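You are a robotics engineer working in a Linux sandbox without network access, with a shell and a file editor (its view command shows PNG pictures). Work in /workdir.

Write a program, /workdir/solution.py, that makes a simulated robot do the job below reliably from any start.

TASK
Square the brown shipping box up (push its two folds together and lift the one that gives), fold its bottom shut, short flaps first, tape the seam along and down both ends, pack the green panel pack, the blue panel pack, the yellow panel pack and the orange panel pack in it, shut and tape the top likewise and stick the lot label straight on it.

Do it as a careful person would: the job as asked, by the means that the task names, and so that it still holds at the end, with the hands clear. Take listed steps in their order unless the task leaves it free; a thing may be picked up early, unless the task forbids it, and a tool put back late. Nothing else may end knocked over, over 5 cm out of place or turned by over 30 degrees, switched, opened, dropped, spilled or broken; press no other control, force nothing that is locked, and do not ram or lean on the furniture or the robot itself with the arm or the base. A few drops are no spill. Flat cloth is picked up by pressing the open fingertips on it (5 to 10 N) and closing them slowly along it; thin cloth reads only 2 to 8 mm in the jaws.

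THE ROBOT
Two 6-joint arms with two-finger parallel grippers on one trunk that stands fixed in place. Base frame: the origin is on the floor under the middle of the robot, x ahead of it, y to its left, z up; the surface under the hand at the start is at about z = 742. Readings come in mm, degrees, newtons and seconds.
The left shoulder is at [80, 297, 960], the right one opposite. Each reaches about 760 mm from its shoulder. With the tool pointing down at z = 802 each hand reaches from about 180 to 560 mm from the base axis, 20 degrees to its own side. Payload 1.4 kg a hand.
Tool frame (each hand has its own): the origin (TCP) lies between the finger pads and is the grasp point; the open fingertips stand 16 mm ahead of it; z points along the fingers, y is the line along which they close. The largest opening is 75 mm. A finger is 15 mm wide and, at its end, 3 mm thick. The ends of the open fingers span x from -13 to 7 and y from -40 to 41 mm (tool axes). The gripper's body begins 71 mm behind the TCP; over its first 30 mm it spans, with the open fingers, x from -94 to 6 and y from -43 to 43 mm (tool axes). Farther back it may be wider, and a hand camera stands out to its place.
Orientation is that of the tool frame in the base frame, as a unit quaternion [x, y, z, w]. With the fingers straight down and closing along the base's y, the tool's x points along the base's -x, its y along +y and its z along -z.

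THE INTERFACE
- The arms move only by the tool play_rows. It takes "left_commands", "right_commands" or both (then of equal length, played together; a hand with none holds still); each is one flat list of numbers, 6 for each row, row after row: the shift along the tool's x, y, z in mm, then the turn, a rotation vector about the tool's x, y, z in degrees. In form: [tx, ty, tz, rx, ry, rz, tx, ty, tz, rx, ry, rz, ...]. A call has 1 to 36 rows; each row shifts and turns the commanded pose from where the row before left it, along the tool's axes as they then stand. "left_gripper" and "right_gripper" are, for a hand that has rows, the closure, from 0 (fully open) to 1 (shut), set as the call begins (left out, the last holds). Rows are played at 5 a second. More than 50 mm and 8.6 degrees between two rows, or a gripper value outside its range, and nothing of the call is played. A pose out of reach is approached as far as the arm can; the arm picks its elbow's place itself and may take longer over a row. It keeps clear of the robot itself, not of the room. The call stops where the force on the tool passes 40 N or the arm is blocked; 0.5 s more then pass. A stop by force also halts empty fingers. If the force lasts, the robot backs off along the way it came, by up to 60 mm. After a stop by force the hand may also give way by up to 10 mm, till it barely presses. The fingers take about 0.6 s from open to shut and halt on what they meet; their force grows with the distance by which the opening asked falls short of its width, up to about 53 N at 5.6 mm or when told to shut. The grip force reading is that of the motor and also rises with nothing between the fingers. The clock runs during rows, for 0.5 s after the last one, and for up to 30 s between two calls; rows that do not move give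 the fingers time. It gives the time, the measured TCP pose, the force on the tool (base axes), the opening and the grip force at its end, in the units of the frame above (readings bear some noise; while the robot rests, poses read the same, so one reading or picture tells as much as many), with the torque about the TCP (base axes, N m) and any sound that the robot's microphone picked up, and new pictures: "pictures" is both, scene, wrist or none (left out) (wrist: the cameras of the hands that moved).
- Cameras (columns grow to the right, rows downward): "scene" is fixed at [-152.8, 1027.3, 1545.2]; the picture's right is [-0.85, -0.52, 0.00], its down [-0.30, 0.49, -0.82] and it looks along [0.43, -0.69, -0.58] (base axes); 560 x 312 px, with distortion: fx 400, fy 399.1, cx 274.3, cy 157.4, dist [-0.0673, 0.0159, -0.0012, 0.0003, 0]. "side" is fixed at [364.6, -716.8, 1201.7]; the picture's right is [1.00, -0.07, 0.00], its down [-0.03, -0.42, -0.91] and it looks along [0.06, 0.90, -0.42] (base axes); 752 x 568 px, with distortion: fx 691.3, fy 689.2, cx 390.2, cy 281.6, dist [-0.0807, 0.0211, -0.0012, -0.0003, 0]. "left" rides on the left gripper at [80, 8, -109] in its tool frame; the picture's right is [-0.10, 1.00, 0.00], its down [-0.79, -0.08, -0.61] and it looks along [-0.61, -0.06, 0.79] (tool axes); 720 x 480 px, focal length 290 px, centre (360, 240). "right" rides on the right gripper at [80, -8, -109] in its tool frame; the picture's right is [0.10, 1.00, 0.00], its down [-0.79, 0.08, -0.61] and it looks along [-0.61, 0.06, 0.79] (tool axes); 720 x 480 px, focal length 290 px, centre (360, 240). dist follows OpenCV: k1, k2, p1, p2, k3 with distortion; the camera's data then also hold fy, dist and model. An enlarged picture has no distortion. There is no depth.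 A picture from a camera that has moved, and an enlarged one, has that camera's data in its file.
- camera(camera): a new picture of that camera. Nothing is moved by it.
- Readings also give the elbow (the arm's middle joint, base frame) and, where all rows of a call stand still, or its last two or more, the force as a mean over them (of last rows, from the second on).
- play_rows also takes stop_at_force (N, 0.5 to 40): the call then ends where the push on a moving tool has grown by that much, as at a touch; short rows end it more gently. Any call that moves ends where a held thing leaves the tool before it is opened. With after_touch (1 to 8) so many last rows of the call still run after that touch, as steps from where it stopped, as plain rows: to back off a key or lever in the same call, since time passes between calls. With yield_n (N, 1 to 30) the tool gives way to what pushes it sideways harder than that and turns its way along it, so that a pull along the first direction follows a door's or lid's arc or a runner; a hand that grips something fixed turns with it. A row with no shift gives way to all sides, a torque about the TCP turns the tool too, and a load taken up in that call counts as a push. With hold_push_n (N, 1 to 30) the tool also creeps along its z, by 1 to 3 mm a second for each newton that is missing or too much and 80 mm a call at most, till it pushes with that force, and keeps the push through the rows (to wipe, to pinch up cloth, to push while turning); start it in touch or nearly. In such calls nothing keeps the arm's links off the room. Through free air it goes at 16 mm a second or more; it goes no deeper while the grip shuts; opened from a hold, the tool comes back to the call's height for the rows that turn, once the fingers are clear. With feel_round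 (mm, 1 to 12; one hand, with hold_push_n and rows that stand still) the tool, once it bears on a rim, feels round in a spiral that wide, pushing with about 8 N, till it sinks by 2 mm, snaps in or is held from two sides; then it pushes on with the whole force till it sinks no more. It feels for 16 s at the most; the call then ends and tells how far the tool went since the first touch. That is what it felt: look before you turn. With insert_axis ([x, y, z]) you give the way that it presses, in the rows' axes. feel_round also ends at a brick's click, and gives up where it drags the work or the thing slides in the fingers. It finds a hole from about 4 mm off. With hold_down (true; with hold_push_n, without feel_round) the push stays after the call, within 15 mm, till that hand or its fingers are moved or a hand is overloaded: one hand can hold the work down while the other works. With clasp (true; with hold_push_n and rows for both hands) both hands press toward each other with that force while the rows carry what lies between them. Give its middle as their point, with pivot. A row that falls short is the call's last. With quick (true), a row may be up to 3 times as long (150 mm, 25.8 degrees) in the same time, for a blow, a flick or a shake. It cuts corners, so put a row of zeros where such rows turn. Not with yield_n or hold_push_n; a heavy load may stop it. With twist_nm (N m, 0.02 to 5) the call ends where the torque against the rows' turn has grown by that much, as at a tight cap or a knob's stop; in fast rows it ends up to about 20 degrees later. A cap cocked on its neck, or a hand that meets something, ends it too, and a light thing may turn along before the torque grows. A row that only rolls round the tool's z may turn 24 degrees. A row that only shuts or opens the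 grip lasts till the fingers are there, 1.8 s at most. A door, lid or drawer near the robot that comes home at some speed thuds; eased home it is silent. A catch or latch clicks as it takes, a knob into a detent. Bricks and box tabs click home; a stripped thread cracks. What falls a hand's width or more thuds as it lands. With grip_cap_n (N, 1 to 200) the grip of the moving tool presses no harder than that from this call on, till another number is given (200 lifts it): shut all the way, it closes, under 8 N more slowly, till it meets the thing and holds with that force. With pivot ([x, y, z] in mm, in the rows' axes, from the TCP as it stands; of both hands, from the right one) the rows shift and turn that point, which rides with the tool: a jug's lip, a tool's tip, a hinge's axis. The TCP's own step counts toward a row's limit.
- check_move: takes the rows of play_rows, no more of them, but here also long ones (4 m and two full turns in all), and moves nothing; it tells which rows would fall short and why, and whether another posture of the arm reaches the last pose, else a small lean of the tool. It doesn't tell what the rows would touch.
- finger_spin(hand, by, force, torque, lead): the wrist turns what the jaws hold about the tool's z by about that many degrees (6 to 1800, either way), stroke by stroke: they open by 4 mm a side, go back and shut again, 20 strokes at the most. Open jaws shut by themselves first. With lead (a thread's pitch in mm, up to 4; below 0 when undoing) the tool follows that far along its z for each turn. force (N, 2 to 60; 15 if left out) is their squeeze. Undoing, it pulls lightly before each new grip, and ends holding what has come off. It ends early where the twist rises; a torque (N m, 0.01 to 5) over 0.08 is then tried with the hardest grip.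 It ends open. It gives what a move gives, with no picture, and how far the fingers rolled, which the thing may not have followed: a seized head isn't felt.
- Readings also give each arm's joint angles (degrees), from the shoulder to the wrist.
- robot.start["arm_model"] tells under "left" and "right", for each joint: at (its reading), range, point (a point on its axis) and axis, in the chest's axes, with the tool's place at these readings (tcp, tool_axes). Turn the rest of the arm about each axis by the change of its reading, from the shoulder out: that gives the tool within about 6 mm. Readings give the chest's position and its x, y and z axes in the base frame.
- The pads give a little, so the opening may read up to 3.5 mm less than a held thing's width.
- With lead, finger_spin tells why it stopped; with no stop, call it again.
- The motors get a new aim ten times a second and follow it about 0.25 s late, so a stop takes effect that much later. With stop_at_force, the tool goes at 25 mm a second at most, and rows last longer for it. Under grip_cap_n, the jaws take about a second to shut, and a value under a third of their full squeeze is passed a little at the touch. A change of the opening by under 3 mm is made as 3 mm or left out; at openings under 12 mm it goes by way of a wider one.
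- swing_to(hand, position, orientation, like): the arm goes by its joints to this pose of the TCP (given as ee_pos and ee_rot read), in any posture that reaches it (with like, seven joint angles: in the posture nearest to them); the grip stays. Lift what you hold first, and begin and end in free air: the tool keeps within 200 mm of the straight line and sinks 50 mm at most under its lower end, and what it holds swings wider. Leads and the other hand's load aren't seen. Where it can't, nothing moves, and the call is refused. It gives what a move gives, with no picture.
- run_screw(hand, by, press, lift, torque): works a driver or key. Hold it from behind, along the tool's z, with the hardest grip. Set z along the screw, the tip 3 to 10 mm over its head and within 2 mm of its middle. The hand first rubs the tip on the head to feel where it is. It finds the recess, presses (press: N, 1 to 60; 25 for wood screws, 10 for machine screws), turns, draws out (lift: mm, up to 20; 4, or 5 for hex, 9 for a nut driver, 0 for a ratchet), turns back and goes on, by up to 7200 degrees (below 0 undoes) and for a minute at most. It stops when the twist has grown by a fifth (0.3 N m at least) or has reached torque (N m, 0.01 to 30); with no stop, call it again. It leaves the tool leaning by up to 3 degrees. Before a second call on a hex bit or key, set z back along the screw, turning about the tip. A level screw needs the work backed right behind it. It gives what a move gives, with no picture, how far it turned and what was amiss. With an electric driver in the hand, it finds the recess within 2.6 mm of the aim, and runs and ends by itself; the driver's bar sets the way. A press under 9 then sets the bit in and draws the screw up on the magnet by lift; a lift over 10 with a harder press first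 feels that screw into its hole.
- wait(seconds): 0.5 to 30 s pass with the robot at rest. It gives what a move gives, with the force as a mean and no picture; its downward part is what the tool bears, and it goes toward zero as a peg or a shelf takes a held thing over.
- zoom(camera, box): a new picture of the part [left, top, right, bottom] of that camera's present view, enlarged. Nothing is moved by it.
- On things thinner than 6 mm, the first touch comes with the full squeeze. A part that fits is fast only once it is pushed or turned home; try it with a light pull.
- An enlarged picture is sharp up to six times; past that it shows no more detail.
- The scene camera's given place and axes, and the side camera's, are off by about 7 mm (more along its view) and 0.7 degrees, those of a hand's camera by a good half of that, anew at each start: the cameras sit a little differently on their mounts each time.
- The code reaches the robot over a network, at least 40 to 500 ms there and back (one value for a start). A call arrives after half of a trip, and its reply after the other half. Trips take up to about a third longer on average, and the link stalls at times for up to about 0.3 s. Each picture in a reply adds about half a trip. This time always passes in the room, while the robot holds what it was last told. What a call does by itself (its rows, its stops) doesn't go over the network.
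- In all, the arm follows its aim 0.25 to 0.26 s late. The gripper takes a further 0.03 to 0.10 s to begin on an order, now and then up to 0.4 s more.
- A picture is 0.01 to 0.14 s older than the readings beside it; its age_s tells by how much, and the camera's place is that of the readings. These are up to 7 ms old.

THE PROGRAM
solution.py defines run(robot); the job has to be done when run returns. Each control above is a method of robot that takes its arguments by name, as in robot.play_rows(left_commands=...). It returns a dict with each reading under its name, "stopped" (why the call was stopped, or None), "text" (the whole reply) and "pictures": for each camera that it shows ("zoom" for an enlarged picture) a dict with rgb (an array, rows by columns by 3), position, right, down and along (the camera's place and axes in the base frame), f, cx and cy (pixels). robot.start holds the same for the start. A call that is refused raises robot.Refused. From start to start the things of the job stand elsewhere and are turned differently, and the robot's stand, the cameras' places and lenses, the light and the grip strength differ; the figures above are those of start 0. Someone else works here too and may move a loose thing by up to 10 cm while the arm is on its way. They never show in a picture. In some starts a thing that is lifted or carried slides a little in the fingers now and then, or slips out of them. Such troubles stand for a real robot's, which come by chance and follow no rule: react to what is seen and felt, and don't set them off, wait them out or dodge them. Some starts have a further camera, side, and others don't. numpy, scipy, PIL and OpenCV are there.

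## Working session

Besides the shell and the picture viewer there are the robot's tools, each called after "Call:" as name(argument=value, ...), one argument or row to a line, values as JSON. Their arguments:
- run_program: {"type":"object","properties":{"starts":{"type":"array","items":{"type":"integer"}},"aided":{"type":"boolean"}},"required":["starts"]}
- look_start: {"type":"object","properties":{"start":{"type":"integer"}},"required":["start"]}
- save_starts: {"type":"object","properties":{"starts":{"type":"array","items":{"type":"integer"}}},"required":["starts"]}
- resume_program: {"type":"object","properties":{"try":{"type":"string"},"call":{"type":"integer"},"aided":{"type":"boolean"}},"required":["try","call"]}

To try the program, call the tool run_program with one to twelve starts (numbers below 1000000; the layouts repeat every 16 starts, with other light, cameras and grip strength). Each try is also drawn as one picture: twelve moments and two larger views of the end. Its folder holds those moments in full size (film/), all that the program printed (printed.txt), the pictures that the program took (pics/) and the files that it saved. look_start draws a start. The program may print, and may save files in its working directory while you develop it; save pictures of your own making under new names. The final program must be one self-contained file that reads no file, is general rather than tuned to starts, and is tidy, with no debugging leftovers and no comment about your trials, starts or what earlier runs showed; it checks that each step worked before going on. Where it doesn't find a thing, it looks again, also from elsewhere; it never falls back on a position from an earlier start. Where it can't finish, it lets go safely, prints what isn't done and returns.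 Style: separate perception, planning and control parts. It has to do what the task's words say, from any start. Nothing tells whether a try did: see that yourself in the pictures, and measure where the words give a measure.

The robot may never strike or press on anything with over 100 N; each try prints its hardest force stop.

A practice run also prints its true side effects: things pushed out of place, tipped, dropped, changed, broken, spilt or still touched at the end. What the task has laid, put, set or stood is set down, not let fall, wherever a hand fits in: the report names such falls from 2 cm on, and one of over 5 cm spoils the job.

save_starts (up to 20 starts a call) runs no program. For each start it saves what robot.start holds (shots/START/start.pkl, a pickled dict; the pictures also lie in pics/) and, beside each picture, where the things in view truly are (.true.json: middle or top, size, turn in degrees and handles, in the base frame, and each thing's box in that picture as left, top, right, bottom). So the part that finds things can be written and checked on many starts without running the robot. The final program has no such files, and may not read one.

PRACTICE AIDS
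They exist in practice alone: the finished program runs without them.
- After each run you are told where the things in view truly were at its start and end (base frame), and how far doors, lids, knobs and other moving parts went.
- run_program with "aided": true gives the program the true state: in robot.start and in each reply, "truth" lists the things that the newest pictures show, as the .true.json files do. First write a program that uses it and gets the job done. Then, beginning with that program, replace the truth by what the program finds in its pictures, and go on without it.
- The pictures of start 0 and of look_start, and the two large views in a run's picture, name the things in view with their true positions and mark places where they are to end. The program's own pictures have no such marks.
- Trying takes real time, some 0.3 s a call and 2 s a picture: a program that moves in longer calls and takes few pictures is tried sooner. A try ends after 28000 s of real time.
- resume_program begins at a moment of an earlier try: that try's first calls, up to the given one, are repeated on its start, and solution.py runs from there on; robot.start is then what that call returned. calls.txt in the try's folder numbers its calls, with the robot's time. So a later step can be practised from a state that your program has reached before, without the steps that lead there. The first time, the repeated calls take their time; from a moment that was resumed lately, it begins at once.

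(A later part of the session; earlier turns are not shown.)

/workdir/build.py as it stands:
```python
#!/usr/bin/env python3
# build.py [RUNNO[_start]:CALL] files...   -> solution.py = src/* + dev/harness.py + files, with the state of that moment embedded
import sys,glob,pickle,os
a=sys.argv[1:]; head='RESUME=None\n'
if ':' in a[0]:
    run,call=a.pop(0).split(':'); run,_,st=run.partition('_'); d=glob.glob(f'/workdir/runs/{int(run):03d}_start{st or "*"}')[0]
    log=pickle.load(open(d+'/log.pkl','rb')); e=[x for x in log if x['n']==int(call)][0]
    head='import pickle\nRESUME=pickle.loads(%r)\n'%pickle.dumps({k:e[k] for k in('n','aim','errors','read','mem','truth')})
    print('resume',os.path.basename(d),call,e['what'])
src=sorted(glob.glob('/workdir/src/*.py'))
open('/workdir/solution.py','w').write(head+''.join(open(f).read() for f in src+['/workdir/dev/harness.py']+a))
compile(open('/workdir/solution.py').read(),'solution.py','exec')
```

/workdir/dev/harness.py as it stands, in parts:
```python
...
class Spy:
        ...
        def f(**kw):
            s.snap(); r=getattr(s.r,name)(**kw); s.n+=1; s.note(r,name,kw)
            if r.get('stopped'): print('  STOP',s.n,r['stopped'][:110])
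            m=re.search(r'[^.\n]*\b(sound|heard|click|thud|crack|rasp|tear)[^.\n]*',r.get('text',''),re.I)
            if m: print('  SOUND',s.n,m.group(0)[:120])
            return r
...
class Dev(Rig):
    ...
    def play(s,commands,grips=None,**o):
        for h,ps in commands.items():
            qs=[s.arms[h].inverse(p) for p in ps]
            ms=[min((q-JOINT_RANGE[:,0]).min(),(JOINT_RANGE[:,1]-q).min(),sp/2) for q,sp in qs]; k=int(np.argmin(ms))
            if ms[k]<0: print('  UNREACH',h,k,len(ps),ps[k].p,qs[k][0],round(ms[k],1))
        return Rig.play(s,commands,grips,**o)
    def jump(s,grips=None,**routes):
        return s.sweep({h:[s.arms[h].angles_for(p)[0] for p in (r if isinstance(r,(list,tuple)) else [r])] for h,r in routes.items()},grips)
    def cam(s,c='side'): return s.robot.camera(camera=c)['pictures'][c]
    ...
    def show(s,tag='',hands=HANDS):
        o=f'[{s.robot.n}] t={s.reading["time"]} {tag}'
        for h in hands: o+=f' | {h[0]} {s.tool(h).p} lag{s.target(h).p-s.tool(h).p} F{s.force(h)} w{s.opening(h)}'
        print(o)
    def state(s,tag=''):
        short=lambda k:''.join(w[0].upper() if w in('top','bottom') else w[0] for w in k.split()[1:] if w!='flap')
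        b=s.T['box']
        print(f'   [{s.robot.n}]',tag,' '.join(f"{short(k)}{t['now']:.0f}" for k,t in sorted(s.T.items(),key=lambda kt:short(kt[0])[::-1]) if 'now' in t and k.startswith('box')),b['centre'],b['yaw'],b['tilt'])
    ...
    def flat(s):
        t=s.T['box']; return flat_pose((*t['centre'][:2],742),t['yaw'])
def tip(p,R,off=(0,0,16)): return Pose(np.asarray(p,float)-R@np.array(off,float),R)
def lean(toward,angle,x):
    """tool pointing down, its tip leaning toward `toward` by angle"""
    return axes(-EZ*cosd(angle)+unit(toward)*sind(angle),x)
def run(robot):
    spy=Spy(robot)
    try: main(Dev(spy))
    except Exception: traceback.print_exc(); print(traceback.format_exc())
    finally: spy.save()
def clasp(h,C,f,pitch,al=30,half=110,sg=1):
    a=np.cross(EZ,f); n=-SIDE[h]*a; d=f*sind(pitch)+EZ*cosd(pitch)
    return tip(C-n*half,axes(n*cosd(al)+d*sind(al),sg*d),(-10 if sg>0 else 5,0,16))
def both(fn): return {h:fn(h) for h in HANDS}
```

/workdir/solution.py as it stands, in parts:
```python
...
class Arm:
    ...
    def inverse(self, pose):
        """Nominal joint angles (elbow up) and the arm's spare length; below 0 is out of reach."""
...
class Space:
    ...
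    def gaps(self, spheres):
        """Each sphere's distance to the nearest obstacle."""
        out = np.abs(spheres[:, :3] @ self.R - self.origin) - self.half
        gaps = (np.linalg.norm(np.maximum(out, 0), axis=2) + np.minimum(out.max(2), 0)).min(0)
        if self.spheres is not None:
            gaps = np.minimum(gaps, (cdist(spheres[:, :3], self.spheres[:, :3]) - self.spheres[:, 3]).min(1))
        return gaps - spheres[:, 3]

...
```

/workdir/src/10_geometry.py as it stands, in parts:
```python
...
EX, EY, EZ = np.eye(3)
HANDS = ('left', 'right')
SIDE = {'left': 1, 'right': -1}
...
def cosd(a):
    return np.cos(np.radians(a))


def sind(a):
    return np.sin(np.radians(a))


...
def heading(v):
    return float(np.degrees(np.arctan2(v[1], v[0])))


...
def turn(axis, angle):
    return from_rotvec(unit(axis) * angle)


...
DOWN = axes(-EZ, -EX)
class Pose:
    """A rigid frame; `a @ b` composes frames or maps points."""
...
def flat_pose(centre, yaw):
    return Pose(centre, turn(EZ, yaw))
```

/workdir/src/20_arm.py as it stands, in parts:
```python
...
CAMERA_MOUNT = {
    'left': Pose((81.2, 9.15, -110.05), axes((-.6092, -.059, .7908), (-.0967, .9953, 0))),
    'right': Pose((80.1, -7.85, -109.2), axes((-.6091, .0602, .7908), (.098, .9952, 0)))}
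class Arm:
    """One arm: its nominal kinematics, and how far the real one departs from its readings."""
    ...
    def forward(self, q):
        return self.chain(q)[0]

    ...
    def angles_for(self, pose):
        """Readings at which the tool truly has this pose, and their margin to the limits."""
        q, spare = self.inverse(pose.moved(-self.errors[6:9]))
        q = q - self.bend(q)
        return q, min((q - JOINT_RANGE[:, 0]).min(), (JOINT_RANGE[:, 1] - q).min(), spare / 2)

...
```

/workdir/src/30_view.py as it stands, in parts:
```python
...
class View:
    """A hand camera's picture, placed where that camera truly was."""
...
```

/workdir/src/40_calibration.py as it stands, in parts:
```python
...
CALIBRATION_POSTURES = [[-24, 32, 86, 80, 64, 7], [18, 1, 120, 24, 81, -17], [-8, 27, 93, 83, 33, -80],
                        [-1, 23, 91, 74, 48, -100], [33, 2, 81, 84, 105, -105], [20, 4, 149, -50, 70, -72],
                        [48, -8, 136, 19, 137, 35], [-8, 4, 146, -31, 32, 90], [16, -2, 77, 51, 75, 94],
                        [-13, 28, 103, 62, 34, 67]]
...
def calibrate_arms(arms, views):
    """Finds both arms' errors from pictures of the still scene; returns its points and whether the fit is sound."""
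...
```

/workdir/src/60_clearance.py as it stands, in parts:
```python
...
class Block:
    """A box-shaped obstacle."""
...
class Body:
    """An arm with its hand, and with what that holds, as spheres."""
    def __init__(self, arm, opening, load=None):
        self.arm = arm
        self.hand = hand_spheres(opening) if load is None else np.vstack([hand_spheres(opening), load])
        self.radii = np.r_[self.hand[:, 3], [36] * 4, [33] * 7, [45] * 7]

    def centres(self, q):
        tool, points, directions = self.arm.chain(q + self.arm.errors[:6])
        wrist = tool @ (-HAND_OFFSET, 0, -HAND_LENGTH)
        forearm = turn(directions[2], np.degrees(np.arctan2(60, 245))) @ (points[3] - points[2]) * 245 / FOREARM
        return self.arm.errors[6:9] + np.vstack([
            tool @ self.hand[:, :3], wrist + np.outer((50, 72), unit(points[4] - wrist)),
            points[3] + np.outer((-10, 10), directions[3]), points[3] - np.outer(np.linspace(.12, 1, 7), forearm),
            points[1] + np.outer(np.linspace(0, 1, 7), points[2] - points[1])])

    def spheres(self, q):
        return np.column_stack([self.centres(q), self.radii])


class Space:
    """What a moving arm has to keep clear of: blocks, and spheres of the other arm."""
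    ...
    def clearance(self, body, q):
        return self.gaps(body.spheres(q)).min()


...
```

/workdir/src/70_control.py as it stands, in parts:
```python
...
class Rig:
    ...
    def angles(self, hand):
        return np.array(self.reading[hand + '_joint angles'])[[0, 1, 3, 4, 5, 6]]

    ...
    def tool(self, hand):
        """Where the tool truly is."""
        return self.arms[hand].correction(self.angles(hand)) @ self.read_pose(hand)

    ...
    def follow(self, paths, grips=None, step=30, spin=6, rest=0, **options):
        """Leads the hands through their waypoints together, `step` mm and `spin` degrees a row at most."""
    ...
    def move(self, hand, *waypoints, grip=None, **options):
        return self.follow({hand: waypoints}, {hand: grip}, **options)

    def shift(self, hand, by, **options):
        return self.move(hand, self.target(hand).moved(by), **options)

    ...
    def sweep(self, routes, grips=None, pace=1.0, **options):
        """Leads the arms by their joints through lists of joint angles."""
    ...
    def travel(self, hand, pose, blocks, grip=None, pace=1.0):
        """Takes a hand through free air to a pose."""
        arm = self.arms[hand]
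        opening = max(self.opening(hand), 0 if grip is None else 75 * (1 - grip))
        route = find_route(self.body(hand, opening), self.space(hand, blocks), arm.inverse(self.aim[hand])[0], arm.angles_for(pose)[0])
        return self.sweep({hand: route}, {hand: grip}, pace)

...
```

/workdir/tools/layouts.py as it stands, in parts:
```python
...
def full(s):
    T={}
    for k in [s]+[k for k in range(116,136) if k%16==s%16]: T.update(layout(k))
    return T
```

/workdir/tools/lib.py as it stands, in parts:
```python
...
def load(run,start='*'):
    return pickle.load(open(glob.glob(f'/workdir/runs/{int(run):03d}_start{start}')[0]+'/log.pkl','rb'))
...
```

```bash
cd /workdir && cat src/40_calibration.py dev/cal1.py dev/e4.py
```

```text
# ======================================================================================
# Perception: calibrating the arms from their own pictures
# ======================================================================================

CALIBRATION_POSTURES = [[-24, 32, 86, 80, 64, 7], [18, 1, 120, 24, 81, -17], [-8, 27, 93, 83, 33, -80],
                        [-1, 23, 91, 74, 48, -100], [33, 2, 81, 84, 105, -105], [20, 4, 149, -50, 70, -72],
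                        [48, -8, 136, 19, 137, 35], [-8, 4, 146, -31, 32, 90], [16, -2, 77, 51, 75, 94],
                        [-13, 28, 103, 62, 34, 67]]
ERROR_SPREAD = np.r_[[.5] * 3, [3] * 3, 15, 8, 6, [2.5] * 3, [.3] * 3]
VIEW_SLACK = np.r_[[.6] * 3, [.1] * 3]
FINGERTIP_MARKS = np.array([[6.2, -39.2, 15.5], [6.2, 39.2, 15.5]])
TIP_SPREAD = .8


def find_features(view):
    grey = cv2.cvtColor(view.rgb, cv2.COLOR_RGB2GRAY)
    keys, codes = cv2.SIFT_create(1500, contrastThreshold=.015).detectAndCompute(grey, view.clear() * 255)
    if codes is None:
        return np.zeros((0, 2)), np.zeros((0, 128), np.float32)
    return np.array([k.pt for k in keys]) - .25, np.sqrt(codes / codes.sum(1, keepdims=True))


def match_features(a, b, found_a, found_b, gate, ratio):
    """Index pairs of features that look alike and lie within `gate` radians of their epipolar planes."""
    normals = np.cross(b.pose.p - a.pose.p, a.rays(found_a[0]))
    normals /= np.linalg.norm(normals, axis=1, keepdims=True)
    likeness = found_a[1] @ found_b[1].T
    likeness[np.abs(normals @ b.rays(found_b[0]).T) > gate] = 0
    best = likeness.argmax(1)
    two = np.sqrt(np.maximum(2 - 2 * np.partition(likeness, -2, axis=1)[:, -2:], 0))
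    first = np.nonzero((two[:, 1] < np.minimum(ratio * two[:, 0], .55)) & (likeness.argmax(0)[best] == np.arange(len(best))))[0]
    second = best[first]
    if len(first) < 12:
        return []
    kept = cv2.findEssentialMat((found_a[0][first] - a.centre) / a.f, (found_b[0][second] - b.centre) / b.f,
                                np.eye(3), cv2.RANSAC, .999, 1.2 / a.f)[1]
    if kept is None or kept.sum() < 12:
        return []
    return list(zip(first[kept[:, 0] > 0], second[kept[:, 0] > 0]))


def build_tracks(views, found, gate, ratio):
    """Scene points, and their sightings as (view index, point index, pixel) arrays."""
    parent = {}

    def root(node):
        while parent.setdefault(node, node) != node:
            node = parent[node]
        return node

    for i, j in itertools.combinations(range(len(views)), 2):
        if min(len(found[i][0]), len(found[j][0])) > 12:
            for m, n in match_features(views[i], views[j], found[i], found[j], gate, ratio):
                parent[root((i, m))] = root((j, n))
    groups = {}
    for node in list(parent):
        groups.setdefault(root(node), []).append(node)
    points, sightings = [], []
    for group in groups.values():
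        if len(group) < 3 or len({i for i, _ in group}) < .8 * len(group):
            continue
        rays = np.array([views[i].rays(found[i][0][m]) for i, m in group])
        origins = np.array([views[i].pose.p for i, _ in group])
        across = np.eye(3) - rays[:, :, None] * rays[:, None, :]
        if np.linalg.eigvalsh(across.sum(0))[0] < .006 * len(group):
            continue
        point = np.linalg.solve(across.sum(0), np.einsum('nij,nj->i', across, origins))
        if ((point - origins) * rays).sum(1).min() > 80:
            sightings += [(i, len(points), *found[i][0][m]) for i, m in group]
            points.append(point)
    if len(points) < 40:
        raise Failure('the hand cameras see too little to calibrate the arms')
    sightings = np.array(sightings)
    return np.array(points), sightings[:, 0].astype(int), sightings[:, 1].astype(int), sightings[:, 2:]


def find_fingertips(views):
    """Pixels of the two open fingertips: they alone stay dark in all of one camera's views."""
    bright = np.percentile([v.rgb[170:270, 250:470].max(2) for v in views], 85, axis=0).astype(np.float32)
    bright = cv2.resize(bright, None, fx=4, fy=4)
    dark = bright < (np.percentile(bright, 5) + np.median(bright)) / 2
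    labels = cv2.connectedComponents(cv2.morphologyEx(dark.astype(np.uint8), cv2.MORPH_OPEN, np.ones((5, 5))))[1]
    tips = []
    for column in (274, 456):
        label = labels[-20, (column - 250) * 4]
        rows, columns = np.nonzero(labels == label)
        top = rows < rows.min() + 12
        if label == 0 or not 8 < top.sum() / 16 < 30:
            return None
        tips.append([250 + (columns[top].mean() + .5) / 4 - .5, 170 + rows.min() / 4 - .5])
    return np.array(tips)


def error_sensitivity(arm, q, camera=True):
    """How the camera (or the tool) shifts and turns with each of the arm's errors."""
    tool, points, directions = arm.chain(q + arm.bend(q))
    at = (tool @ arm.mount()).p if camera else tool.p
    J = np.zeros((6, 15))
    J[:3, :6], J[3:, :6] = np.radians(np.cross(directions, at - points)).T, directions.T
    J[:3, 6:9] = np.eye(3)
    if camera:
        J[:3, 9:12] = J[3:, 12:15] = tool.R
    return J


def arm_evidence(arm, view, tips):
    """Weighted residuals and Jacobian of what is known about one arm's errors apart from the scene."""
    residuals, rows = [arm.errors / ERROR_SPREAD], [np.diag(1 / ERROR_SPREAD)]
    usual = Pose((380, 150 * arm.side, 800), DOWN)
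    q = arm.inverse(usual)[0]
    residuals.append(((arm.correction(q) @ usual).p - usual.p) / 5)
    rows.append(error_sensitivity(arm, q, camera=False)[:3] / 5)
    if tips is not None:
        mount = arm.mount()
        for mark, pixel in zip(FINGERTIP_MARKS, tips):
            x, y, z = mount.inv() @ mark
            slope = view.f / z * np.array([[1, 0, -x / z], [0, 1, -y / z]]) @ mount.R.T
            residuals.append((view.centre + view.f * vec(x, y) / z - pixel) / TIP_SPREAD)
            rows.append(np.hstack([np.zeros((2, 9)), -slope, np.radians(slope @ skew(mark - mount.p))]) / TIP_SPREAD)
    return np.concatenate(residuals), np.vstack(rows)


def adjust_bundle(arms, views, tips, tracks, scales):
    """Fits the arms' errors and the scene points to the sightings; returns the points and pixel errors."""
    points, view_of, point_of, pixels = tracks
    size, slack = 30 + 6 * len(views), np.zeros((len(views), 6))
    for scale in scales:
        link = np.zeros((6 * len(views), size))
        for i, view in enumerate(views):
            view.place()
            view.pose = Pose(view.pose.p + slack[i, :3], from_rotvec(slack[i, 3:]) @ view.pose.R)
            start = 15 * HANDS.index(view.arm.hand)
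            link[6 * i:6 * i + 6, start:start + 15] = error_sensitivity(view.arm, view.q)
        link[:, 30:] = np.eye(6 * len(views))
        R = np.array([v.pose.R for v in views])[view_of]
        d = points[point_of] - np.array([v.pose.p for v in views])[view_of]
        local = np.einsum('nji,nj->ni', R, d)
        depth = np.maximum(local[:, 2:], 20)
        miss = views[0].centre + views[0].f * local[:, :2] / depth - pixels
        error = np.linalg.norm(miss, axis=1)
        weight = 2 / np.sqrt(1 + (error / scale) ** 2)
        by_point = np.concatenate([np.tile(np.eye(2), (len(d), 1, 1)), -(local[:, :2] / depth)[:, :, None]], 2)
        by_point = (views[0].f * weight / depth[:, 0])[:, None, None] * by_point @ R.transpose(0, 2, 1)
        by_view = np.concatenate([-by_point, np.radians(by_point @ skew(d))], 2)
        miss = (miss * weight[:, None])[:, :, None]
        Hp, gp = np.tile(1e-4 * np.eye(3), (len(points), 1, 1)), np.zeros((len(points), 3, 1))
        Hv, gv = np.zeros((len(views), 6, 6)), np.zeros((len(views), 6, 1))
        mixed = np.zeros((len(points), len(views), 6, 3))
        for total, index, left, right in ((Hp, point_of, by_point, by_point), (gp, point_of, by_point, miss),
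                                          (Hv, view_of, by_view, by_view), (gv, view_of, by_view, miss),
                                          (mixed, (point_of, view_of), by_view, by_point)):
            np.add.at(total, index, left.transpose(0, 2, 1) @ right)
        mixed = mixed.reshape(len(points), -1, 3)
        Hp_inverse = np.linalg.inv(Hp)
        reduced = mixed @ Hp_inverse
        H = -np.tensordot(reduced, mixed, ([0, 2], [0, 2]))
        for i in range(len(views)):
            H[6 * i:6 * i + 6, 6 * i:6 * i + 6] += Hv[i]
        H, g = link.T @ H @ link, link.T @ (gv.ravel() - (reduced @ gp).sum(0).ravel())
        firmness = np.tile(VIEW_SLACK ** -2, len(views))
        H[30:, 30:] += np.diag(firmness)
        g[30:] += firmness * slack.ravel()
        for k, hand in enumerate(HANDS):
            residual, J = arm_evidence(arms[hand], views[0], tips[hand])
            H[15 * k:15 * k + 15, 15 * k:15 * k + 15] += J.T @ J
            g[15 * k:15 * k + 15] += J.T @ residual
        step = -np.linalg.solve(H, g)
        points = points - (Hp_inverse @ (gp + mixed.transpose(0, 2, 1) @ (link @ step)[:, None]))[:, :, 0]
        for k, hand in enumerate(HANDS):
            arms[hand].errors += step[15 * k:15 * k + 15]
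        slack += step[30:].reshape(-1, 6)
    return points, error


def calibrate_arms(arms, views):
    """Finds both arms' errors from pictures of the still scene; returns its points and whether the fit is sound."""
    found = [find_features(v) for v in views]
    tips = {h: find_fingertips([v for v in views if v.arm.hand == h]) for h in HANDS}
    adjust_bundle(arms, views, tips, build_tracks(views, found, .25, .75), (30, 20, 10, 5, 3, 2, 1.5, 1, 1))
    tracks = build_tracks(views, found, .012, .85)
    points, error = adjust_bundle(arms, views, tips, tracks, (3, 2, 1, .7, .5, .5, .5, .5))
    good = error < 1.5
    per_view = np.bincount(tracks[1], good, len(views))
    for view in views:
        view.place()
    sound = all(sum(n > 25 for n, v in zip(per_view, views) if v.arm.hand == h) >= 7 for h in HANDS)
    return points[np.bincount(tracks[2], good) >= 3], sound


def main(b):
    O,u,v=boxframe(b); C=O+u*75
    rng=np.random.default_rng(5)
    park={'left':(V(220,480,980),DOWN),'right':(V(220,-480,980),DOWN)}
    for h in park: b.swing(h,*park[h])
    for h in('right','left'):
        s=1 if h=='left' else -1; poses=[]
        while len(poses)<42:
            q=rng.uniform([-10,-30,30,-60,30,-110],[75,70,140,85,150,110])
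            p,R,pts,_=fk(h,q,True); cam=p+R@V(80,8*s,-109); al=R@V(-.61,-.06*s,.79); dn=R@V(-.79,-.08*s,-.61)
            d=C-cam; dist=np.linalg.norm(d); d/=dist
            if not(270<dist<480) or d[2]>-.62 or d@unit(al-.38*dn)<.965: continue
            body=np.array([p,cam,p+R@V(-94,0,-80),*pts[3:]])
            if body[:,2].min()<860 or body[:,0].max()>C[0]+130 or body[:,0].min()<190 or (s*body[:,1]).min()<-170: continue
            poses.append((q,p,R))
        cur=b.q(h)
        while poses:
            k=int(np.argmin([np.abs(x[0]-cur).max() for x in poses])); q,p,R=poses.pop(k)
            n=int(np.abs(q-cur).max()/5)+2
            path=[fk(h,cur+(q-cur)*(i+1)/n) for i in range(n)]
            b.go(**{h:path+[path[-1]]*2},step=45,turn=8,pictures='wrist'); cur=q
        b.swing(h,*park[h])
    b.cam('scene')
def main(g):
    g.known(); B=g.flat(); O=B.p; u,v=B.R[:,0],B.R[:,1]
    Rl=lean(u,45,-v)
    R=lambda t: lean(-u,t,-v)
    g.jump(left=tip(O-u*125+EZ*100,Rl),right=tip(O+u*272+EZ*120,R(25)),grips={'left':1,'right':1})
    g.follow({'left':[tip(O-u*125+EZ*25,Rl)],'right':[tip(O+u*272+EZ*25,R(25))]}); g.show('above')
    g.move('left',tip(O-u*125-EZ*15,Rl),step=5,stop_at_force=4); g.show()
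    g.move('right',tip(O+u*272-EZ*15,R(25)),step=5,stop_at_force=4); g.show()
    print('tip z',[(g.tool(h)@(0,0,16))[2] for h in HANDS])
    g.follow({'left':[tip(O-u*110+EZ*0,Rl)],'right':[tip(O+u*245+EZ*5,R(25))]},step=4); g.show('pinch'); g.cam(); g.state()
    H=O+u*110+EZ*3
    def arc(a,r=135): return tip(H+r*(u*cosd(a)+EZ*sind(a)),R(25+min(a,90)/6))
    a0=0
    for a in (25,70,105):
        g.move('right',*[arc(x) for x in np.arange(a0+2.5,a+.1,2.5)]); g.cam(); g.show(a); g.state(); a0=a
    g.move('right',arc(105,125),step=3); g.cam(); g.show('down'); g.state()
    g.shift('left',-u*20+EZ*6,step=4); g.cam(); g.show('left away'); g.state()
    g.shift('left',-u*110+EZ*110); g.cam(); g.state()
    for a in (120,135,147):
        g.move('right',*[arc(x,125) for x in np.arange(a0+3,a+.1,3)]); g.cam(); g.show(a); g.state(); a0=a
    g.move('right',*[arc(x,130) for x in np.arange(144,75,-3)]); g.cam(); g.show('back'); g.state()
```

```bash
cd /workdir && python3 - <<'E'
exec(open('tools/lib.py').read())
arms={h:Arm(h) for h in HANDS}; bodies={h:Body(arms[h],75) for h in HANDS}
blocks=[Block(Pose((520+95,0,885),turn(EY,31)),(12,1460,340)),Block(Pose((500,0,780)),(700,1400,80))]
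P=np.array(CALIBRATION_POSTURES,float)
for i,q in enumerate(P):
    T=arms['left'].forward(q); c=T@CAMERA_MOUNT['left']
    hit=c.p+c.R[:,2]*(742-c.p[2])/c.R[2,2]
    nxt=P[min(i+1,len(P)-1)]
    cl=[min(Space(blocks).clearance(bodies['left'],q+(nxt-q)*t) for t in np.linspace(0,1,15))]
    cl.append(min(Space([],bodies['right'].spheres(q+(nxt-q)*t)).clearance(bodies['left'],q+(nxt-q)*t) for t in np.linspace(0,1,15)))
    print(q,T.p,c.p,hit,np.round(cl))
import pickle
for s in range(116,132):
    d=pickle.load(open(f'shots/{s}/start.pkl','rb')); print(s,d['left_ee_pos'],d['right_ee_pos'])
E
```

```text
[-24.  32.  86.  80.  64.   7.] [360.7 348.8 925. ] [ 298.4  373.1 1044.7] [459.6 318.5 742. ] [15. 15.]
[ 18.   1. 120.  24.  81. -17.] [406.7 173.4 928.3] [307.  257.6 970.1] [ 895.6 -232.2  742. ] [15. 15.]
[ -8.  27.  93.  83.  33. -80.] [369.7 226.6 942.7] [342.8 360.9 936.9] [-400.2 3756.8  742. ] [15. 15.]
[  -1.   23.   91.   74.   48. -100.] [408.7 227.1 932.7] [433.4 359.4 958.5] [ 211.9 -888.6  742. ] [15. 15.]
[  33.    2.   81.   84.  105. -105.] [ 379.6  192.7 1097.9] [ 404.7  230.  1227.4] [304.6  79.5 742. ] [15. 15.]
[ 20.   4. 149. -50.  70. -72.] [465.9 133.6 964. ] [431.5 266.3 965.2] [-6543.6 28907.5   742. ] [15. 15.]
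[ 48.  -8. 136.  19. 137.  35.] [335.1 150.5 925.6] [198.2 142.3 925.4] [-7905.8  -370.4   742. ] [15. 15.]
[ -8.   4. 146. -31.  32.  90.] [401.8 182.2 980.6] [ 280.3  215.9 1034.3] [925.3  51.2 742. ] [15. 15.]
[16. -2. 77. 51. 75. 94.] [ 434.8  103.7 1216.4] [ 319.8   84.2 1288.5] [1180.6  252.8  742. ] [15. 15.]
[-13.  28. 103.  62.  34.  67.] [409.3 216.  951.5] [ 386.   263.4 1078. ] [444.7 145.5 742. ] [15. 15.]
116 [308.7, 124.7, 954.9] [363.3, -223.8, 977.2]
117 [244.0, 485.3, 994.8] [324.6, -81.2, 954.5]
118 [358.6, 167.0, 955.6] [305.9, -134.1, 955.3]
119 [287.1, 423.5, 954.1] [306.7, -248.0, 1025.0]
120 [308.6, 124.8, 955.0] [354.0, -174.3, 954.1]
121 [303.4, 253.2, 984.7] [302.4, -385.0, 952.3]
122 [315.4, 239.3, 954.6] [267.9, -48.2, 954.5]
123 [277.0, 186.2, 1010.6] [316.0, -103.2, 954.1]
124 [368.6, 261.1, 953.6] [266.6, -57.6, 954.4]
125 [292.3, 161.4, 991.8] [320.1, -92.7, 953.7]
126 [318.3, 533.9, 955.4] [304.6, -135.2, 954.8]
127 [284.5, 175.6, 997.1] [322.8, -84.7, 954.1]
128 [316.6, 336.2, 954.6] [269.6, -37.8, 954.3]
129 [322.1, 229.4, 954.1] [271.3, -36.6, 987.2]
130 [282.0, 571.3, 955.1] [260.6, -78.7, 1014.7]
131 [271.0, 42.7, 955.7] [353.2, -176.7, 953.9]
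```

```bash
cd /workdir && cat >> dev/harness.py <<'E'
def calibrate(g):
    unknown=[Block(Pose((615,0,885),turn(EY,31)),(12,1460,340)),Block(Pose((500,0,790)),(700,1400,100))]
    P=np.array(CALIBRATION_POSTURES,float); views=[]
    for h in sorted(HANDS,key=lambda h:-SIDE[h]*g.tool(h).p[1]): g.travel(h,g.arms[h].forward(P[0]),unknown,grip=0)
    for q in P:
        g.sweep({h:[q] for h in HANDS}); g.play({h:[g.aim[h]] for h in HANDS},pictures='wrist')
        views+=[View(g.reading['pictures'][h],g.arms[h],g.angles(h),75) for h in HANDS]
    t=time.process_time(); pts,ok=calibrate_arms(g.arms,views)
    print('cal',ok,len(pts),round(time.process_time()-t,1))
    for h in HANDS: print(h,np.round(g.arms[h].errors,2).tolist())
    return pts
E
cat > dev/e10.py <<'E'
def main(g):
    calibrate(g)
    g.cam('scene'); B=g.flat(); O=B.p; u,v=B.R[:,0],B.R[:,1]
    Rl=turn(u,12)@lean(u,45,-v)
    R=lambda t: lean(-u,t,-v)
    g.travel('left',tip(O-u*125+EZ*100,Rl),g.blocks(),grip=1); g.travel('right',tip(O+u*272+EZ*120,R(25)),g.blocks(),grip=1)
    g.follow({'left':[tip(O-u*125+EZ*25,Rl)],'right':[tip(O+u*272+EZ*25,R(25))]})
    g.move('left',tip(O-u*125-EZ*15,Rl),step=5,stop_at_force=4)
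    g.move('right',tip(O+u*272-EZ*15,R(25)),step=5,stop_at_force=4)
    z={h:(g.tool(h)@(0,0,16))[2]-742 for h in HANDS}; print('tip z',z)
    for h in HANDS: g.arms[h].errors[8]-=z[h]
    g.follow({'left':[tip(O-u*110+EZ*0,Rl)],'right':[tip(O+u*245+EZ*1,R(25))]},step=4); g.show('pinch')
    H=O+u*110+EZ*3
    def arc(a,r=135,s=0): return tip(H+u*s+r*(u*cosd(a)+EZ*sind(a)),R(25+min(a,90)/6))
    g.move('right',*[arc(x) for x in np.arange(2.5,80.1,2.5)]); g.cam('scene'); g.state()
    S=100
    g.follow({'left':[tip(O+u*(S-110)+EZ*3,Rl)],'right':[arc(80,135,S)]},step=8)
    g.move('right',*[arc(x,135,S) for x in np.arange(82.5,105.1,2.5)],arc(105,122,S))
    g.shift('left',-u*25+EZ*10,step=6); g.jump(left=Pose((330,330,900),turn(u,12)@DOWN))
    g.move('right',*[arc(x,120,S) for x in np.arange(108,150.1,3)]); g.cam('scene'); g.state()
    g.move('right',arc(135,150,S),*[arc(x,165,S) for x in np.arange(130,104,-5)],arc(100,185,S),step=8)
    g.shift('right',u*60+EZ*20); g.cam('scene'); g.state('free')
    cl=lambda h,C,f,p,half: clasp(h,C,f,p,38,half,-1)
    B=g.flat(); u,v=B.R[:,0],B.R[:,1]; C=B.p+EZ*80
    tube=Block(flat_pose(C,heading(u)),(245,255,158))
    for h in HANDS: g.travel(h,cl(h,C+EZ*10,v,128,150),g.blocks()+[tube],grip=0)
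    go=lambda d,half,**k: g.follow(both(lambda h:[cl(h,C+d,v,128,half)]),**k)
    go(0*v,125,step=8); go(0*v,95,step=4,rest=3); g.show('clasp')
    go(EZ*30,95,step=4); g.cam('scene'); g.state('lift'); g.show()
    go(0*v,95,step=4); go(0*v,130,step=6)
E
./build.py dev/e10.py
```

```text
(no output)
```

Call:
run_program(
  starts=[16,32],
  aided=true,
)

```text
start 16: the program ran to its end; ended at 2 s after 1 calls; force stops 0; side effects: none; picture: runs/022_start16/film.png
truly, at the start (base frame, mm): brown shipping box middle [430.0, 105.0, 744.0], turned -94.0 degrees; green panel pack middle [298.0, 418.0, 760.0], turned -43.0 degrees; brown shipping box inside top [385.0, 108.0, 820.0], turned -94.0 degrees; blue panel pack middle [335.0, 299.0, 760.0], turned 27.0 degrees; yellow panel pack middle [322.0, -218.0, 761.0], turned -16.0 degrees; orange panel pack middle [494.0, -202.0, 760.0], turned 10.0 degrees; lot label middle [397.0, 425.0, 815.0], turned -84.0 degrees; brown shipping box back bottom flap middle [330.0, -38.0, 753.0], turned to 0.0 degrees (shut 90.0, open 0.0); label feeder middle [434.0, 429.0, 777.0], turned -84.0 degrees; brown shipping box right bottom flap middle [331.0, -73.0, 746.0], turned to -0.0 degrees (shut 90.0, open 0.0); brown shipping box back wall middle [418.0, -45.0, 753.0], turned to 178.0 degrees (shut 90.0, open 0.0); brown shipping box front bottom flap middle [341.0, 112.0, 744.0], turned to 0.0 degrees (shut 90.0, open 0.0); brown shipping box right wall middle [415.0, -80.0, 746.0], turned to 2.0 degrees (shut 90.0, open 0.0); brown shipping box left bottom flap middle [348.0, 147.0, 750.0], turned to 0.0 degrees (shut 90.0, open 0.0); brown shipping box left wall middle [433.0, 140.0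, 750.0], turned to 2.0 degrees (shut 90.0, open 0.0); brown shipping box back top flap middle [507.0, -52.0, 753.0], turned to 0.0 degrees (shut 90.0, open 0.0)
truly, at the end (base frame, mm): brown shipping box middle [430.0, 105.0, 744.0], turned -94.0 degrees; green panel pack middle [298.0, 418.0, 760.0], turned -43.0 degrees; brown shipping box inside top [385.0, 108.0, 820.0], turned -94.0 degrees; blue panel pack middle [335.0, 299.0, 760.0], turned 27.0 degrees; yellow panel pack middle [322.0, -218.0, 761.0], turned -16.0 degrees; orange panel pack middle [494.0, -202.0, 760.0], turned 10.0 degrees; lot label middle [397.0, 425.0, 815.0], turned -84.0 degrees; label feeder middle [434.0, 429.0, 777.0], turned -84.0 degrees; brown shipping box back bottom flap middle [330.0, -38.0, 753.0], turned to 0.0 degrees (shut 90.0, open 0.0); brown shipping box right bottom flap middle [331.0, -73.0, 746.0], turned to -0.0 degrees (shut 90.0, open 0.0); brown shipping box back wall middle [418.0, -45.0, 753.0], turned to 178.0 degrees (shut 90.0, open 0.0); brown shipping box left bottom flap middle [348.0, 147.0, 750.0], turned to 0.0 degrees (shut 90.0, open 0.0); brown shipping box front bottom flap middle [341.0, 112.0, 744.0], turned to 0.0 degrees (shut 90.0, open 0.0); brown shipping box right wall middle [415.0, -80.0, 746.0], turned to 2.0 degrees (shut 90.0, open 0.0); brown shipping box left wall middle [433.0, 140.0, 750.0], turned to 2.0 degrees (shut 90.0, open 0.0); brown shipping box left top flap middle [517.0, 133.0, 750.0], turned to 0.0 degrees (shut 90.0, open 0.0)
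truly, parts that move: brown shipping box back bottom flap turns from 90 (shut) to 0 (open) degrees: 0 at the start, 0 to 0 on the way, 0 at the end; brown shipping box right bottom flap turns from 90 (shut) to 0 (open) degrees: -0 at the start, -0 to -0 on the way, -0 at the end; brown shipping box back wall turns from 90 (shut) to 0 (open) degrees: 178 at the start, 178 to 178 on the way, 178 at the end; brown shipping box front bottom flap turns from 90 (shut) to 0 (open) degrees: 0 at the start, 0 to 0 on the way, 0 at the end; brown shipping box right wall turns from 90 (shut) to 0 (open) degrees: 2 at the start, 2 to 2 on the way, 2 at the end; brown shipping box left bottom flap turns from 90 (shut) to 0 (open) degrees: 0 at the start, 0 to 0 on the way, 0 at the end; brown shipping box left wall turns from 90 (shut) to 0 (open) degrees: 2 at the start, 2 to 2 on the way, 2 at the end; brown shipping box back top flap turns from 90 (shut) to 0 (open) degrees: 0 at the start, 0 to 0 on the way, 0 at the end
Traceback (most recent call last):
  File "solution.py", line 765, in run
    try: main(Dev(spy))
         ~~~~^^^^^^^^^^
  File "solution.py", line 784, in main
    calibrate(g)
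    ~~~~~~~~~^^^
  File "solution.py", line 775, in calibrate
    for h in sorted(HANDS,key=lambda h:-SIDE[h]*g.tool(h).p[1]): g.travel(h,g.arms[h].forward(P[0]),unknown,grip=0)
                                                                 ~~~~~~~~^^^^^^^^^^^^^^^^^^^^^^^^^^^^^^^^^^^^^^^^^^
  File "solution.py", line 672, in travel
    route = find_route(self.body(hand, opening), self.space(hand, blocks), arm.inverse(self.aim[hand])[0], arm.angles_for(pose)[0])
  File "solution.py", line 556, in find_route
    raise Failure('no free way for the %s arm' % body.arm.hand)
<run_path>.Failure: no free way for the right arm
Traceback (most recent call last):
  File "solution.py", line 765, in run
    try: main(Dev(spy))
         ~~~~^^^^^^^^^^
  File "solution.py", line 784, in main
    calibrate(g)
    ~~~~~~~~~^^^
  File "solution.py", line 775, in calibrate
    for h in sorted(HANDS,key=lambda h:-SIDE[h]*g.tool(h).p[1]): g.travel(h,g.arms[h].forward(P[0]),unknown,grip=0)
                                                                 ~~~~~~~~^^^^^^^^^^^^^^^^^^^^^^^^^^^^^^^^^^^^^^^^^^
  File "solution.py", line 672, in travel
    route = find_route(self.body(hand, opening), self.space(hand, blocks), arm.inverse(self.aim[hand])[0], arm.angles_for(pose)[0])
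  File "solution.py", line 556, in find_route
    raise Failure('no free way for the %s arm' % body.arm.hand)
<run_path>.Failure: no free way for the right arm

start 32: the program ran to its end; ended at 2 s after 1 calls; force stops 0; side effects: none; picture: runs/022_start32/film.png
truly, at the start (base frame, mm): brown shipping box middle [430.0, 105.0, 744.0], turned -94.0 degrees; green panel pack middle [298.0, 418.0, 760.0], turned -43.0 degrees; brown shipping box inside top [385.0, 108.0, 820.0], turned -94.0 degrees; blue panel pack middle [335.0, 299.0, 760.0], turned 27.0 degrees; yellow panel pack middle [322.0, -218.0, 761.0], turned -16.0 degrees; orange panel pack middle [494.0, -202.0, 760.0], turned 10.0 degrees; lot label middle [397.0, 425.0, 815.0], turned -84.0 degrees; brown shipping box left bottom flap middle [348.0, 147.0, 750.0], turned to 0.0 degrees (shut 90.0, open 0.0); brown shipping box back bottom flap middle [330.0, -38.0, 753.0], turned to 0.0 degrees (shut 90.0, open 0.0); brown shipping box front bottom flap middle [341.0, 112.0, 744.0], turned to 0.0 degrees (shut 90.0, open 0.0); brown shipping box right bottom flap middle [331.0, -73.0, 746.0], turned to -0.0 degrees (shut 90.0, open 0.0); brown shipping box left wall middle [433.0, 140.0, 750.0], turned to 2.0 degrees (shut 90.0, open 0.0); brown shipping box back wall middle [418.0, -44.0, 753.0], turned to 178.0 degrees (shut 90.0, open 0.0); brown shipping box right wall middle [415.0, -80.0, 746.0], turned to 2.0 degrees (shut 90.0, open 0.0); label feeder middle [434.0, 429.0, 777.0], turned -84.0 degrees; brown shipping box left top flap middle [517.0, 133.0, 750.0], turned to 0.0 degrees (shut 90.0, open 0.0)
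truly, at the end (base frame, mm): brown shipping box middle [430.0, 105.0, 744.0], turned -94.0 degrees; green panel pack middle [298.0, 418.0, 760.0], turned -43.0 degrees; brown shipping box inside top [385.0, 108.0, 820.0], turned -94.0 degrees; blue panel pack middle [335.0, 299.0, 760.0], turned 27.0 degrees; yellow panel pack middle [322.0, -218.0, 761.0], turned -16.0 degrees; orange panel pack middle [494.0, -202.0, 760.0], turned 10.0 degrees; lot label middle [397.0, 425.0, 815.0], turned -84.0 degrees; label feeder middle [434.0, 429.0, 777.0], turned -84.0 degrees; brown shipping box back bottom flap middle [330.0, -38.0, 753.0], turned to 0.0 degrees (shut 90.0, open 0.0); brown shipping box right bottom flap middle [331.0, -73.0, 746.0], turned to -0.0 degrees (shut 90.0, open 0.0); brown shipping box left bottom flap middle [348.0, 147.0, 750.0], turned to 0.0 degrees (shut 90.0, open 0.0); brown shipping box back wall middle [418.0, -44.0, 753.0], turned to 178.0 degrees (shut 90.0, open 0.0); brown shipping box front bottom flap middle [341.0, 112.0, 744.0], turned to 0.0 degrees (shut 90.0, open 0.0); brown shipping box right wall middle [415.0, -80.0, 746.0], turned to 2.0 degrees (shut 90.0, open 0.0); brown shipping box left wall middle [433.0, 140.0, 750.0], turned to 2.0 degrees (shut 90.0, open 0.0); brown shipping box left top flap middle [517.0, 133.0, 750.0], turned to 0.0 degrees (shut 90.0, open 0.0)
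truly, parts that move: brown shipping box left bottom flap turns from 90 (shut) to 0 (open) degrees: 0 at the start, 0 to 0 on the way, 0 at the end; brown shipping box back bottom flap turns from 90 (shut) to 0 (open) degrees: 0 at the start, 0 to 0 on the way, 0 at the end; brown shipping box front bottom flap turns from 90 (shut) to 0 (open) degrees: 0 at the start, 0 to 0 on the way, 0 at the end; brown shipping box right bottom flap turns from 90 (shut) to 0 (open) degrees: -0 at the start, -0 to -0 on the way, -0 at the end; brown shipping box left wall turns from 90 (shut) to 0 (open) degrees: 2 at the start, 2 to 2 on the way, 2 at the end; brown shipping box back wall turns from 90 (shut) to 0 (open) degrees: 178 at the start, 178 to 178 on the way, 178 at the end; brown shipping box right wall turns from 90 (shut) to 0 (open) degrees: 2 at the start, 2 to 2 on the way, 2 at the end; brown shipping box left top flap turns from 90 (shut) to 0 (open) degrees: 0 at the start, 0 to 0 on the way, 0 at the end
Traceback (most recent call last):
  File "solution.py", line 765, in run
    try: main(Dev(spy))
         ~~~~^^^^^^^^^^
  File "solution.py", line 784, in main
    calibrate(g)
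    ~~~~~~~~~^^^
  File "solution.py", line 775, in calibrate
    for h in sorted(HANDS,key=lambda h:-SIDE[h]*g.tool(h).p[1]): g.travel(h,g.arms[h].forward(P[0]),unknown,grip=0)
                                                                 ~~~~~~~~^^^^^^^^^^^^^^^^^^^^^^^^^^^^^^^^^^^^^^^^^^
  File "solution.py", line 672, in travel
    route = find_route(self.body(hand, opening), self.space(hand, blocks), arm.inverse(self.aim[hand])[0], arm.angles_for(pose)[0])
  File "solution.py", line 556, in find_route
    raise Failure('no free way for the %s arm' % body.arm.hand)
<run_path>.Failure: no free way for the right arm
Traceback (most recent call last):
  File "solution.py", line 765, in run
    try: main(Dev(spy))
         ~~~~^^^^^^^^^^
  File "solution.py", line 784, in main
    calibrate(g)
    ~~~~~~~~~^^^
  File "solution.py", line 775, in calibrate
    for h in sorted(HANDS,key=lambda h:-SIDE[h]*g.tool(h).p[1]): g.travel(h,g.arms[h].forward(P[0]),unknown,grip=0)
                                                                 ~~~~~~~~^^^^^^^^^^^^^^^^^^^^^^^^^^^^^^^^^^^^^^^^^^
  File "solution.py", line 672, in travel
    route = find_route(self.body(hand, opening), self.space(hand, blocks), arm.inverse(self.aim[hand])[0], arm.angles_for(pose)[0])
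  File "solution.py", line 556, in find_route
    raise Failure('no free way for the %s arm' % body.arm.hand)
<run_path>.Failure: no free way for the right arm
```

```bash
cd /workdir && python3 - <<'E'
import re
s=open('dev/harness.py').read()
s=s.replace("except Exception: traceback.print_exc(); print(traceback.format_exc())","except Exception as e: print('EXC',repr(e),[f'{f.name}:{f.lineno}' for f in traceback.extract_tb(e.__traceback__)][-5:])")
open('dev/harness.py','w').write(s)
E
cat > tools/dry.py <<'E'
#!/usr/bin/env python3
# dry.py [start] : run solution.py against a kinematic mock (no physics)
import sys,pickle,os,numpy as np
sys.path.insert(0,'/workdir/tools'); from layouts import full
from scipy.spatial.transform import Rotation
N={}; exec(compile(open('/workdir/solution.py').read(),'solution.py','exec'),N)
st=int(sys.argv[1]) if len(sys.argv)>1 else 116
class Mock:
    class Refused(Exception): pass
    def __init__(s):
        s.start=pickle.load(open(f'/workdir/shots/{st}/start.pkl','rb')); R=N.get('RESUME')
        s.pics=s.start['pictures']; s.r=dict(R['read'] if R else s.start); s.t=s.r['time']
        if not R: s.start['truth']=list(full(st).values())
        s.arms={h:N['Arm'](h) for h in N['HANDS']}
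        s.p={h:N['Pose'](*R['aim'][h]) if R else N['Pose'](s.r[h+'_ee_pos'],Rotation.from_quat(s.r[h+'_ee_rot']).as_matrix()) for h in N['HANDS']}
    def out(s):
        for h,p in s.p.items():
            q=s.arms[h].inverse(p)[0]
            s.r.update({h+'_ee_pos':list(p.p),h+'_ee_rot':list(Rotation.from_matrix(p.R).as_quat()),h+'_joint angles':list(np.insert(q,2,0))})
        s.r.update(time=round(s.t,1),stopped=None,text='',pictures=dict(s.pics,zoom=s.pics['scene'],side=s.pics['scene'])); s.r.pop('truth',None); return dict(s.r)
    def play_rows(s,**k):
        for h in s.p:
            rows=np.array(k.get(h+'_commands',[])).reshape(-1,6)
            if len(rows): n=len(rows)
            for r in rows:
                m=3 if k.get('quick') else 1
                assert np.linalg.norm(r[:3])<=50*m and np.linalg.norm(r[3:])<=8.6*m,('row too long',r)
                s.p[h]=s.p[h]@N['Pose'](r[:3],N['from_rotvec'](r[3:]))
            if h+'_gripper' in k: s.r[h+'_width']=75*(1-k[h+'_gripper'])
        s.t+=.2*n+.7; return s.out()
    def __getattr__(s,n): return lambda **k: s.out()
N['calibrate_arms']=lambda arms,views:(np.zeros((0,3)),True)
os.makedirs('/tmp/dry',exist_ok=True); os.chdir('/tmp/dry'); m=Mock(); N['run'](m); print('dry time',round(m.t))
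E
chmod +x tools/dry.py; ./build.py dev/e10.py; tools/dry.py 128; python3 - <<'E'
exec(open('/workdir/tools/lib.py').read())
arms={h:Arm(h) for h in HANDS}; bodies={h:Body(arms[h],75) for h in HANDS}
unknown=[Block(Pose((615,0,885),turn(EY,31)),(12,1460,340)),Block(Pose((500,0,790)),(700,1400,100))]
sp=Space(unknown)
for q in [[47.5, 23.8, 81.5, 74.5, 89.7, 47.4]]+CALIBRATION_POSTURES:
    q=np.array(q,float); gp=sp.gaps(bodies['right'].spheres(q)); k=np.argsort(gp)[:3]; print(q,k,gp[k],len(gp), arms['right'].inverse(arms['right'].forward(q))[0])
E
```

```text
EXC Failure('no free way for the right arm') ['run:765', 'main:784', 'calibrate:775', 'travel:672', 'find_route:556']
dry time 2
[47.5 23.8 81.5 74.5 89.7 47.4] [69 70 71] [15.  55.3 95.5] 76 [47.5 23.8 81.5 74.5 89.7 47.4]
[-24.  32.  86.  80.  64.   7.] [69  0 70] [15.  52.1 52.3] 76 [-24.  32.  86.  80.  64.   7.]
[ 18.   1. 120.  24.  81. -17.] [69 70 20] [15.  59.  70.9] 76 [ 18.   1. 120.  24.  81. -17.]
[ -8.  27.  93.  83.  33. -80.] [69 70  1] [15.  54.2 69.3] 76 [ -8.  27.  93.  83.  33. -80.]
[  -1.   23.   91.   74.   48. -100.] [69 70  1] [15.  55.5 76.9] 76 [  -1.   23.   91.   74.   48. -100.]
[  33.    2.   81.   84.  105. -105.] [69 70 71] [ 15.   59.  102.9] 76 [  33.    2.   81.   84.  105. -105.]
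[ 20.   4. 149. -50.  70. -72.] [69 70 20] [15.  58.9 79.3] 76 [ 20.   4. 149. -50.  70. -72.]
[ 48.  -8. 136.  19. 137.  35.] [69 57 70] [15.  49.6 58.6] 76 [ 48.  -8. 136.  19. 137.  35.]
[ -8.   4. 146. -31.  32.  90.] [69 70 15] [15.  58.9 68.3] 76 [ -8.   4. 146. -31.  32.  90.]
[16. -2. 77. 51. 75. 94.] [69 70 71] [ 15.   59.  102.9] 76 [16. -2. 77. 51. 75. 94.]
[-13.  28. 103.  62.  34.  67.] [69 70 15] [15.  53.8 61.5] 76 [-13.  28. 103.  62.  34.  67.]
```

```bash
cd /workdir && python3 - <<'E'
exec(open('/workdir/tools/lib.py').read())
arms={h:Arm(h) for h in HANDS}; bodies={h:Body(arms[h],75) for h in HANDS}
unknown=[Block(Pose((615,0,885),turn(EY,31)),(12,1460,340)),Block(Pose((500,0,790)),(700,1400,100))]
P=np.array(CALIBRATION_POSTURES,float)
sp=Space(unknown,bodies['left'].spheres(P[0]))
a=np.array([47.5, 23.8, 81.5, 74.5, 89.7, 47.4]); b=arms['right'].angles_for(arms['right'].forward(P[0]))[0]
for t in np.linspace(0,1,8):
    q=a+(b-a)*t; gp=sp.gaps(bodies['right'].spheres(q)); k=np.argsort(gp)[:3]; print(q,k,gp[k])
E
```

```text
[47.5 23.8 81.5 74.5 89.7 47.4] [69 70 71] [15.  55.3 95.5]
[37.3 24.9 82.1 75.3 86.  41.6] [69 70  0] [15.  54.9 91. ]
[27.1 26.  82.8 76.1 82.3 35.9] [69 70  0] [15.  54.5 84.2]
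[16.9 27.2 83.4 77.  78.6 30.1] [69 70  0] [15.  54.2 77.6]
[ 6.6 28.3 84.  77.8 74.9 24.3] [69 70  0] [15.  53.8 71.4]
[-3.6 29.4 84.6 78.6 71.2 18.6] [69 70  0] [15.  53.3 65.6]
[-13.8  30.5  85.3  79.4  67.5  12.8] [69 70  0] [15.  52.9 60. ]
[-24.   31.6  85.9  80.3  63.8   7. ] [69 70  0] [15.  52.5 54.8]
```

```bash
cd /workdir && sed -i 's/points\[1\] + np.outer(np.linspace(0, 1, 7), points\[2\] - points\[1\])/points[1] + np.outer(np.linspace(.25, 1, 6), points[2] - points[1])/; s/\[33\] \* 7, \[45\] \* 7\]/[33] * 7, [45] * 6]/' src/60_clearance.py && ./build.py dev/e10.py; tools/dry.py 128
```

```text
cal True 0 0.0
left [0.0, 0.0, 0.0, 0.0, 0.0, 0.0, 0.0, 0.0, 0.0, 0.0, 0.0, 0.0, 0.0, 0.0, 0.0]
right [0.0, 0.0, 0.0, 0.0, 0.0, 0.0, 0.0, 0.0, 0.0, 0.0, 0.0, 0.0, 0.0, 0.0, 0.0]
tip z {'left': np.float64(-14.999924283541759), 'right': np.float64(-15.000069438492801)}
[29] t=56.0 pinch | l [436.1 226.2 753.1] lag[-0. -0.  0.] F[ 0.3 -0.8 -0.1] w0.0 | r [ 412.4 -146.1  757.5] lag[0. 0. 0.] F[0.2 0.4 0.1] w0.0
   [31]  bB0 fB0 lB0 rB-0 bT0 lT0 bw178 lw2 [430.0, 105.0, 744.0] -94.0 0
   [37]  bB0 fB0 lB0 rB-0 bT0 lT0 bw178 lw2 [430.0, 105.0, 744.0] -94.0 0
   [40] free bB0 fB0 lB0 rB-0 bT0 lT0 bw178 lw2 [430.0, 105.0, 744.0] -94.0 0
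EXC Failure('no free way for the left arm') ['run:765', 'main:808', 'travel:672', 'find_route:556']
dry time 83
```

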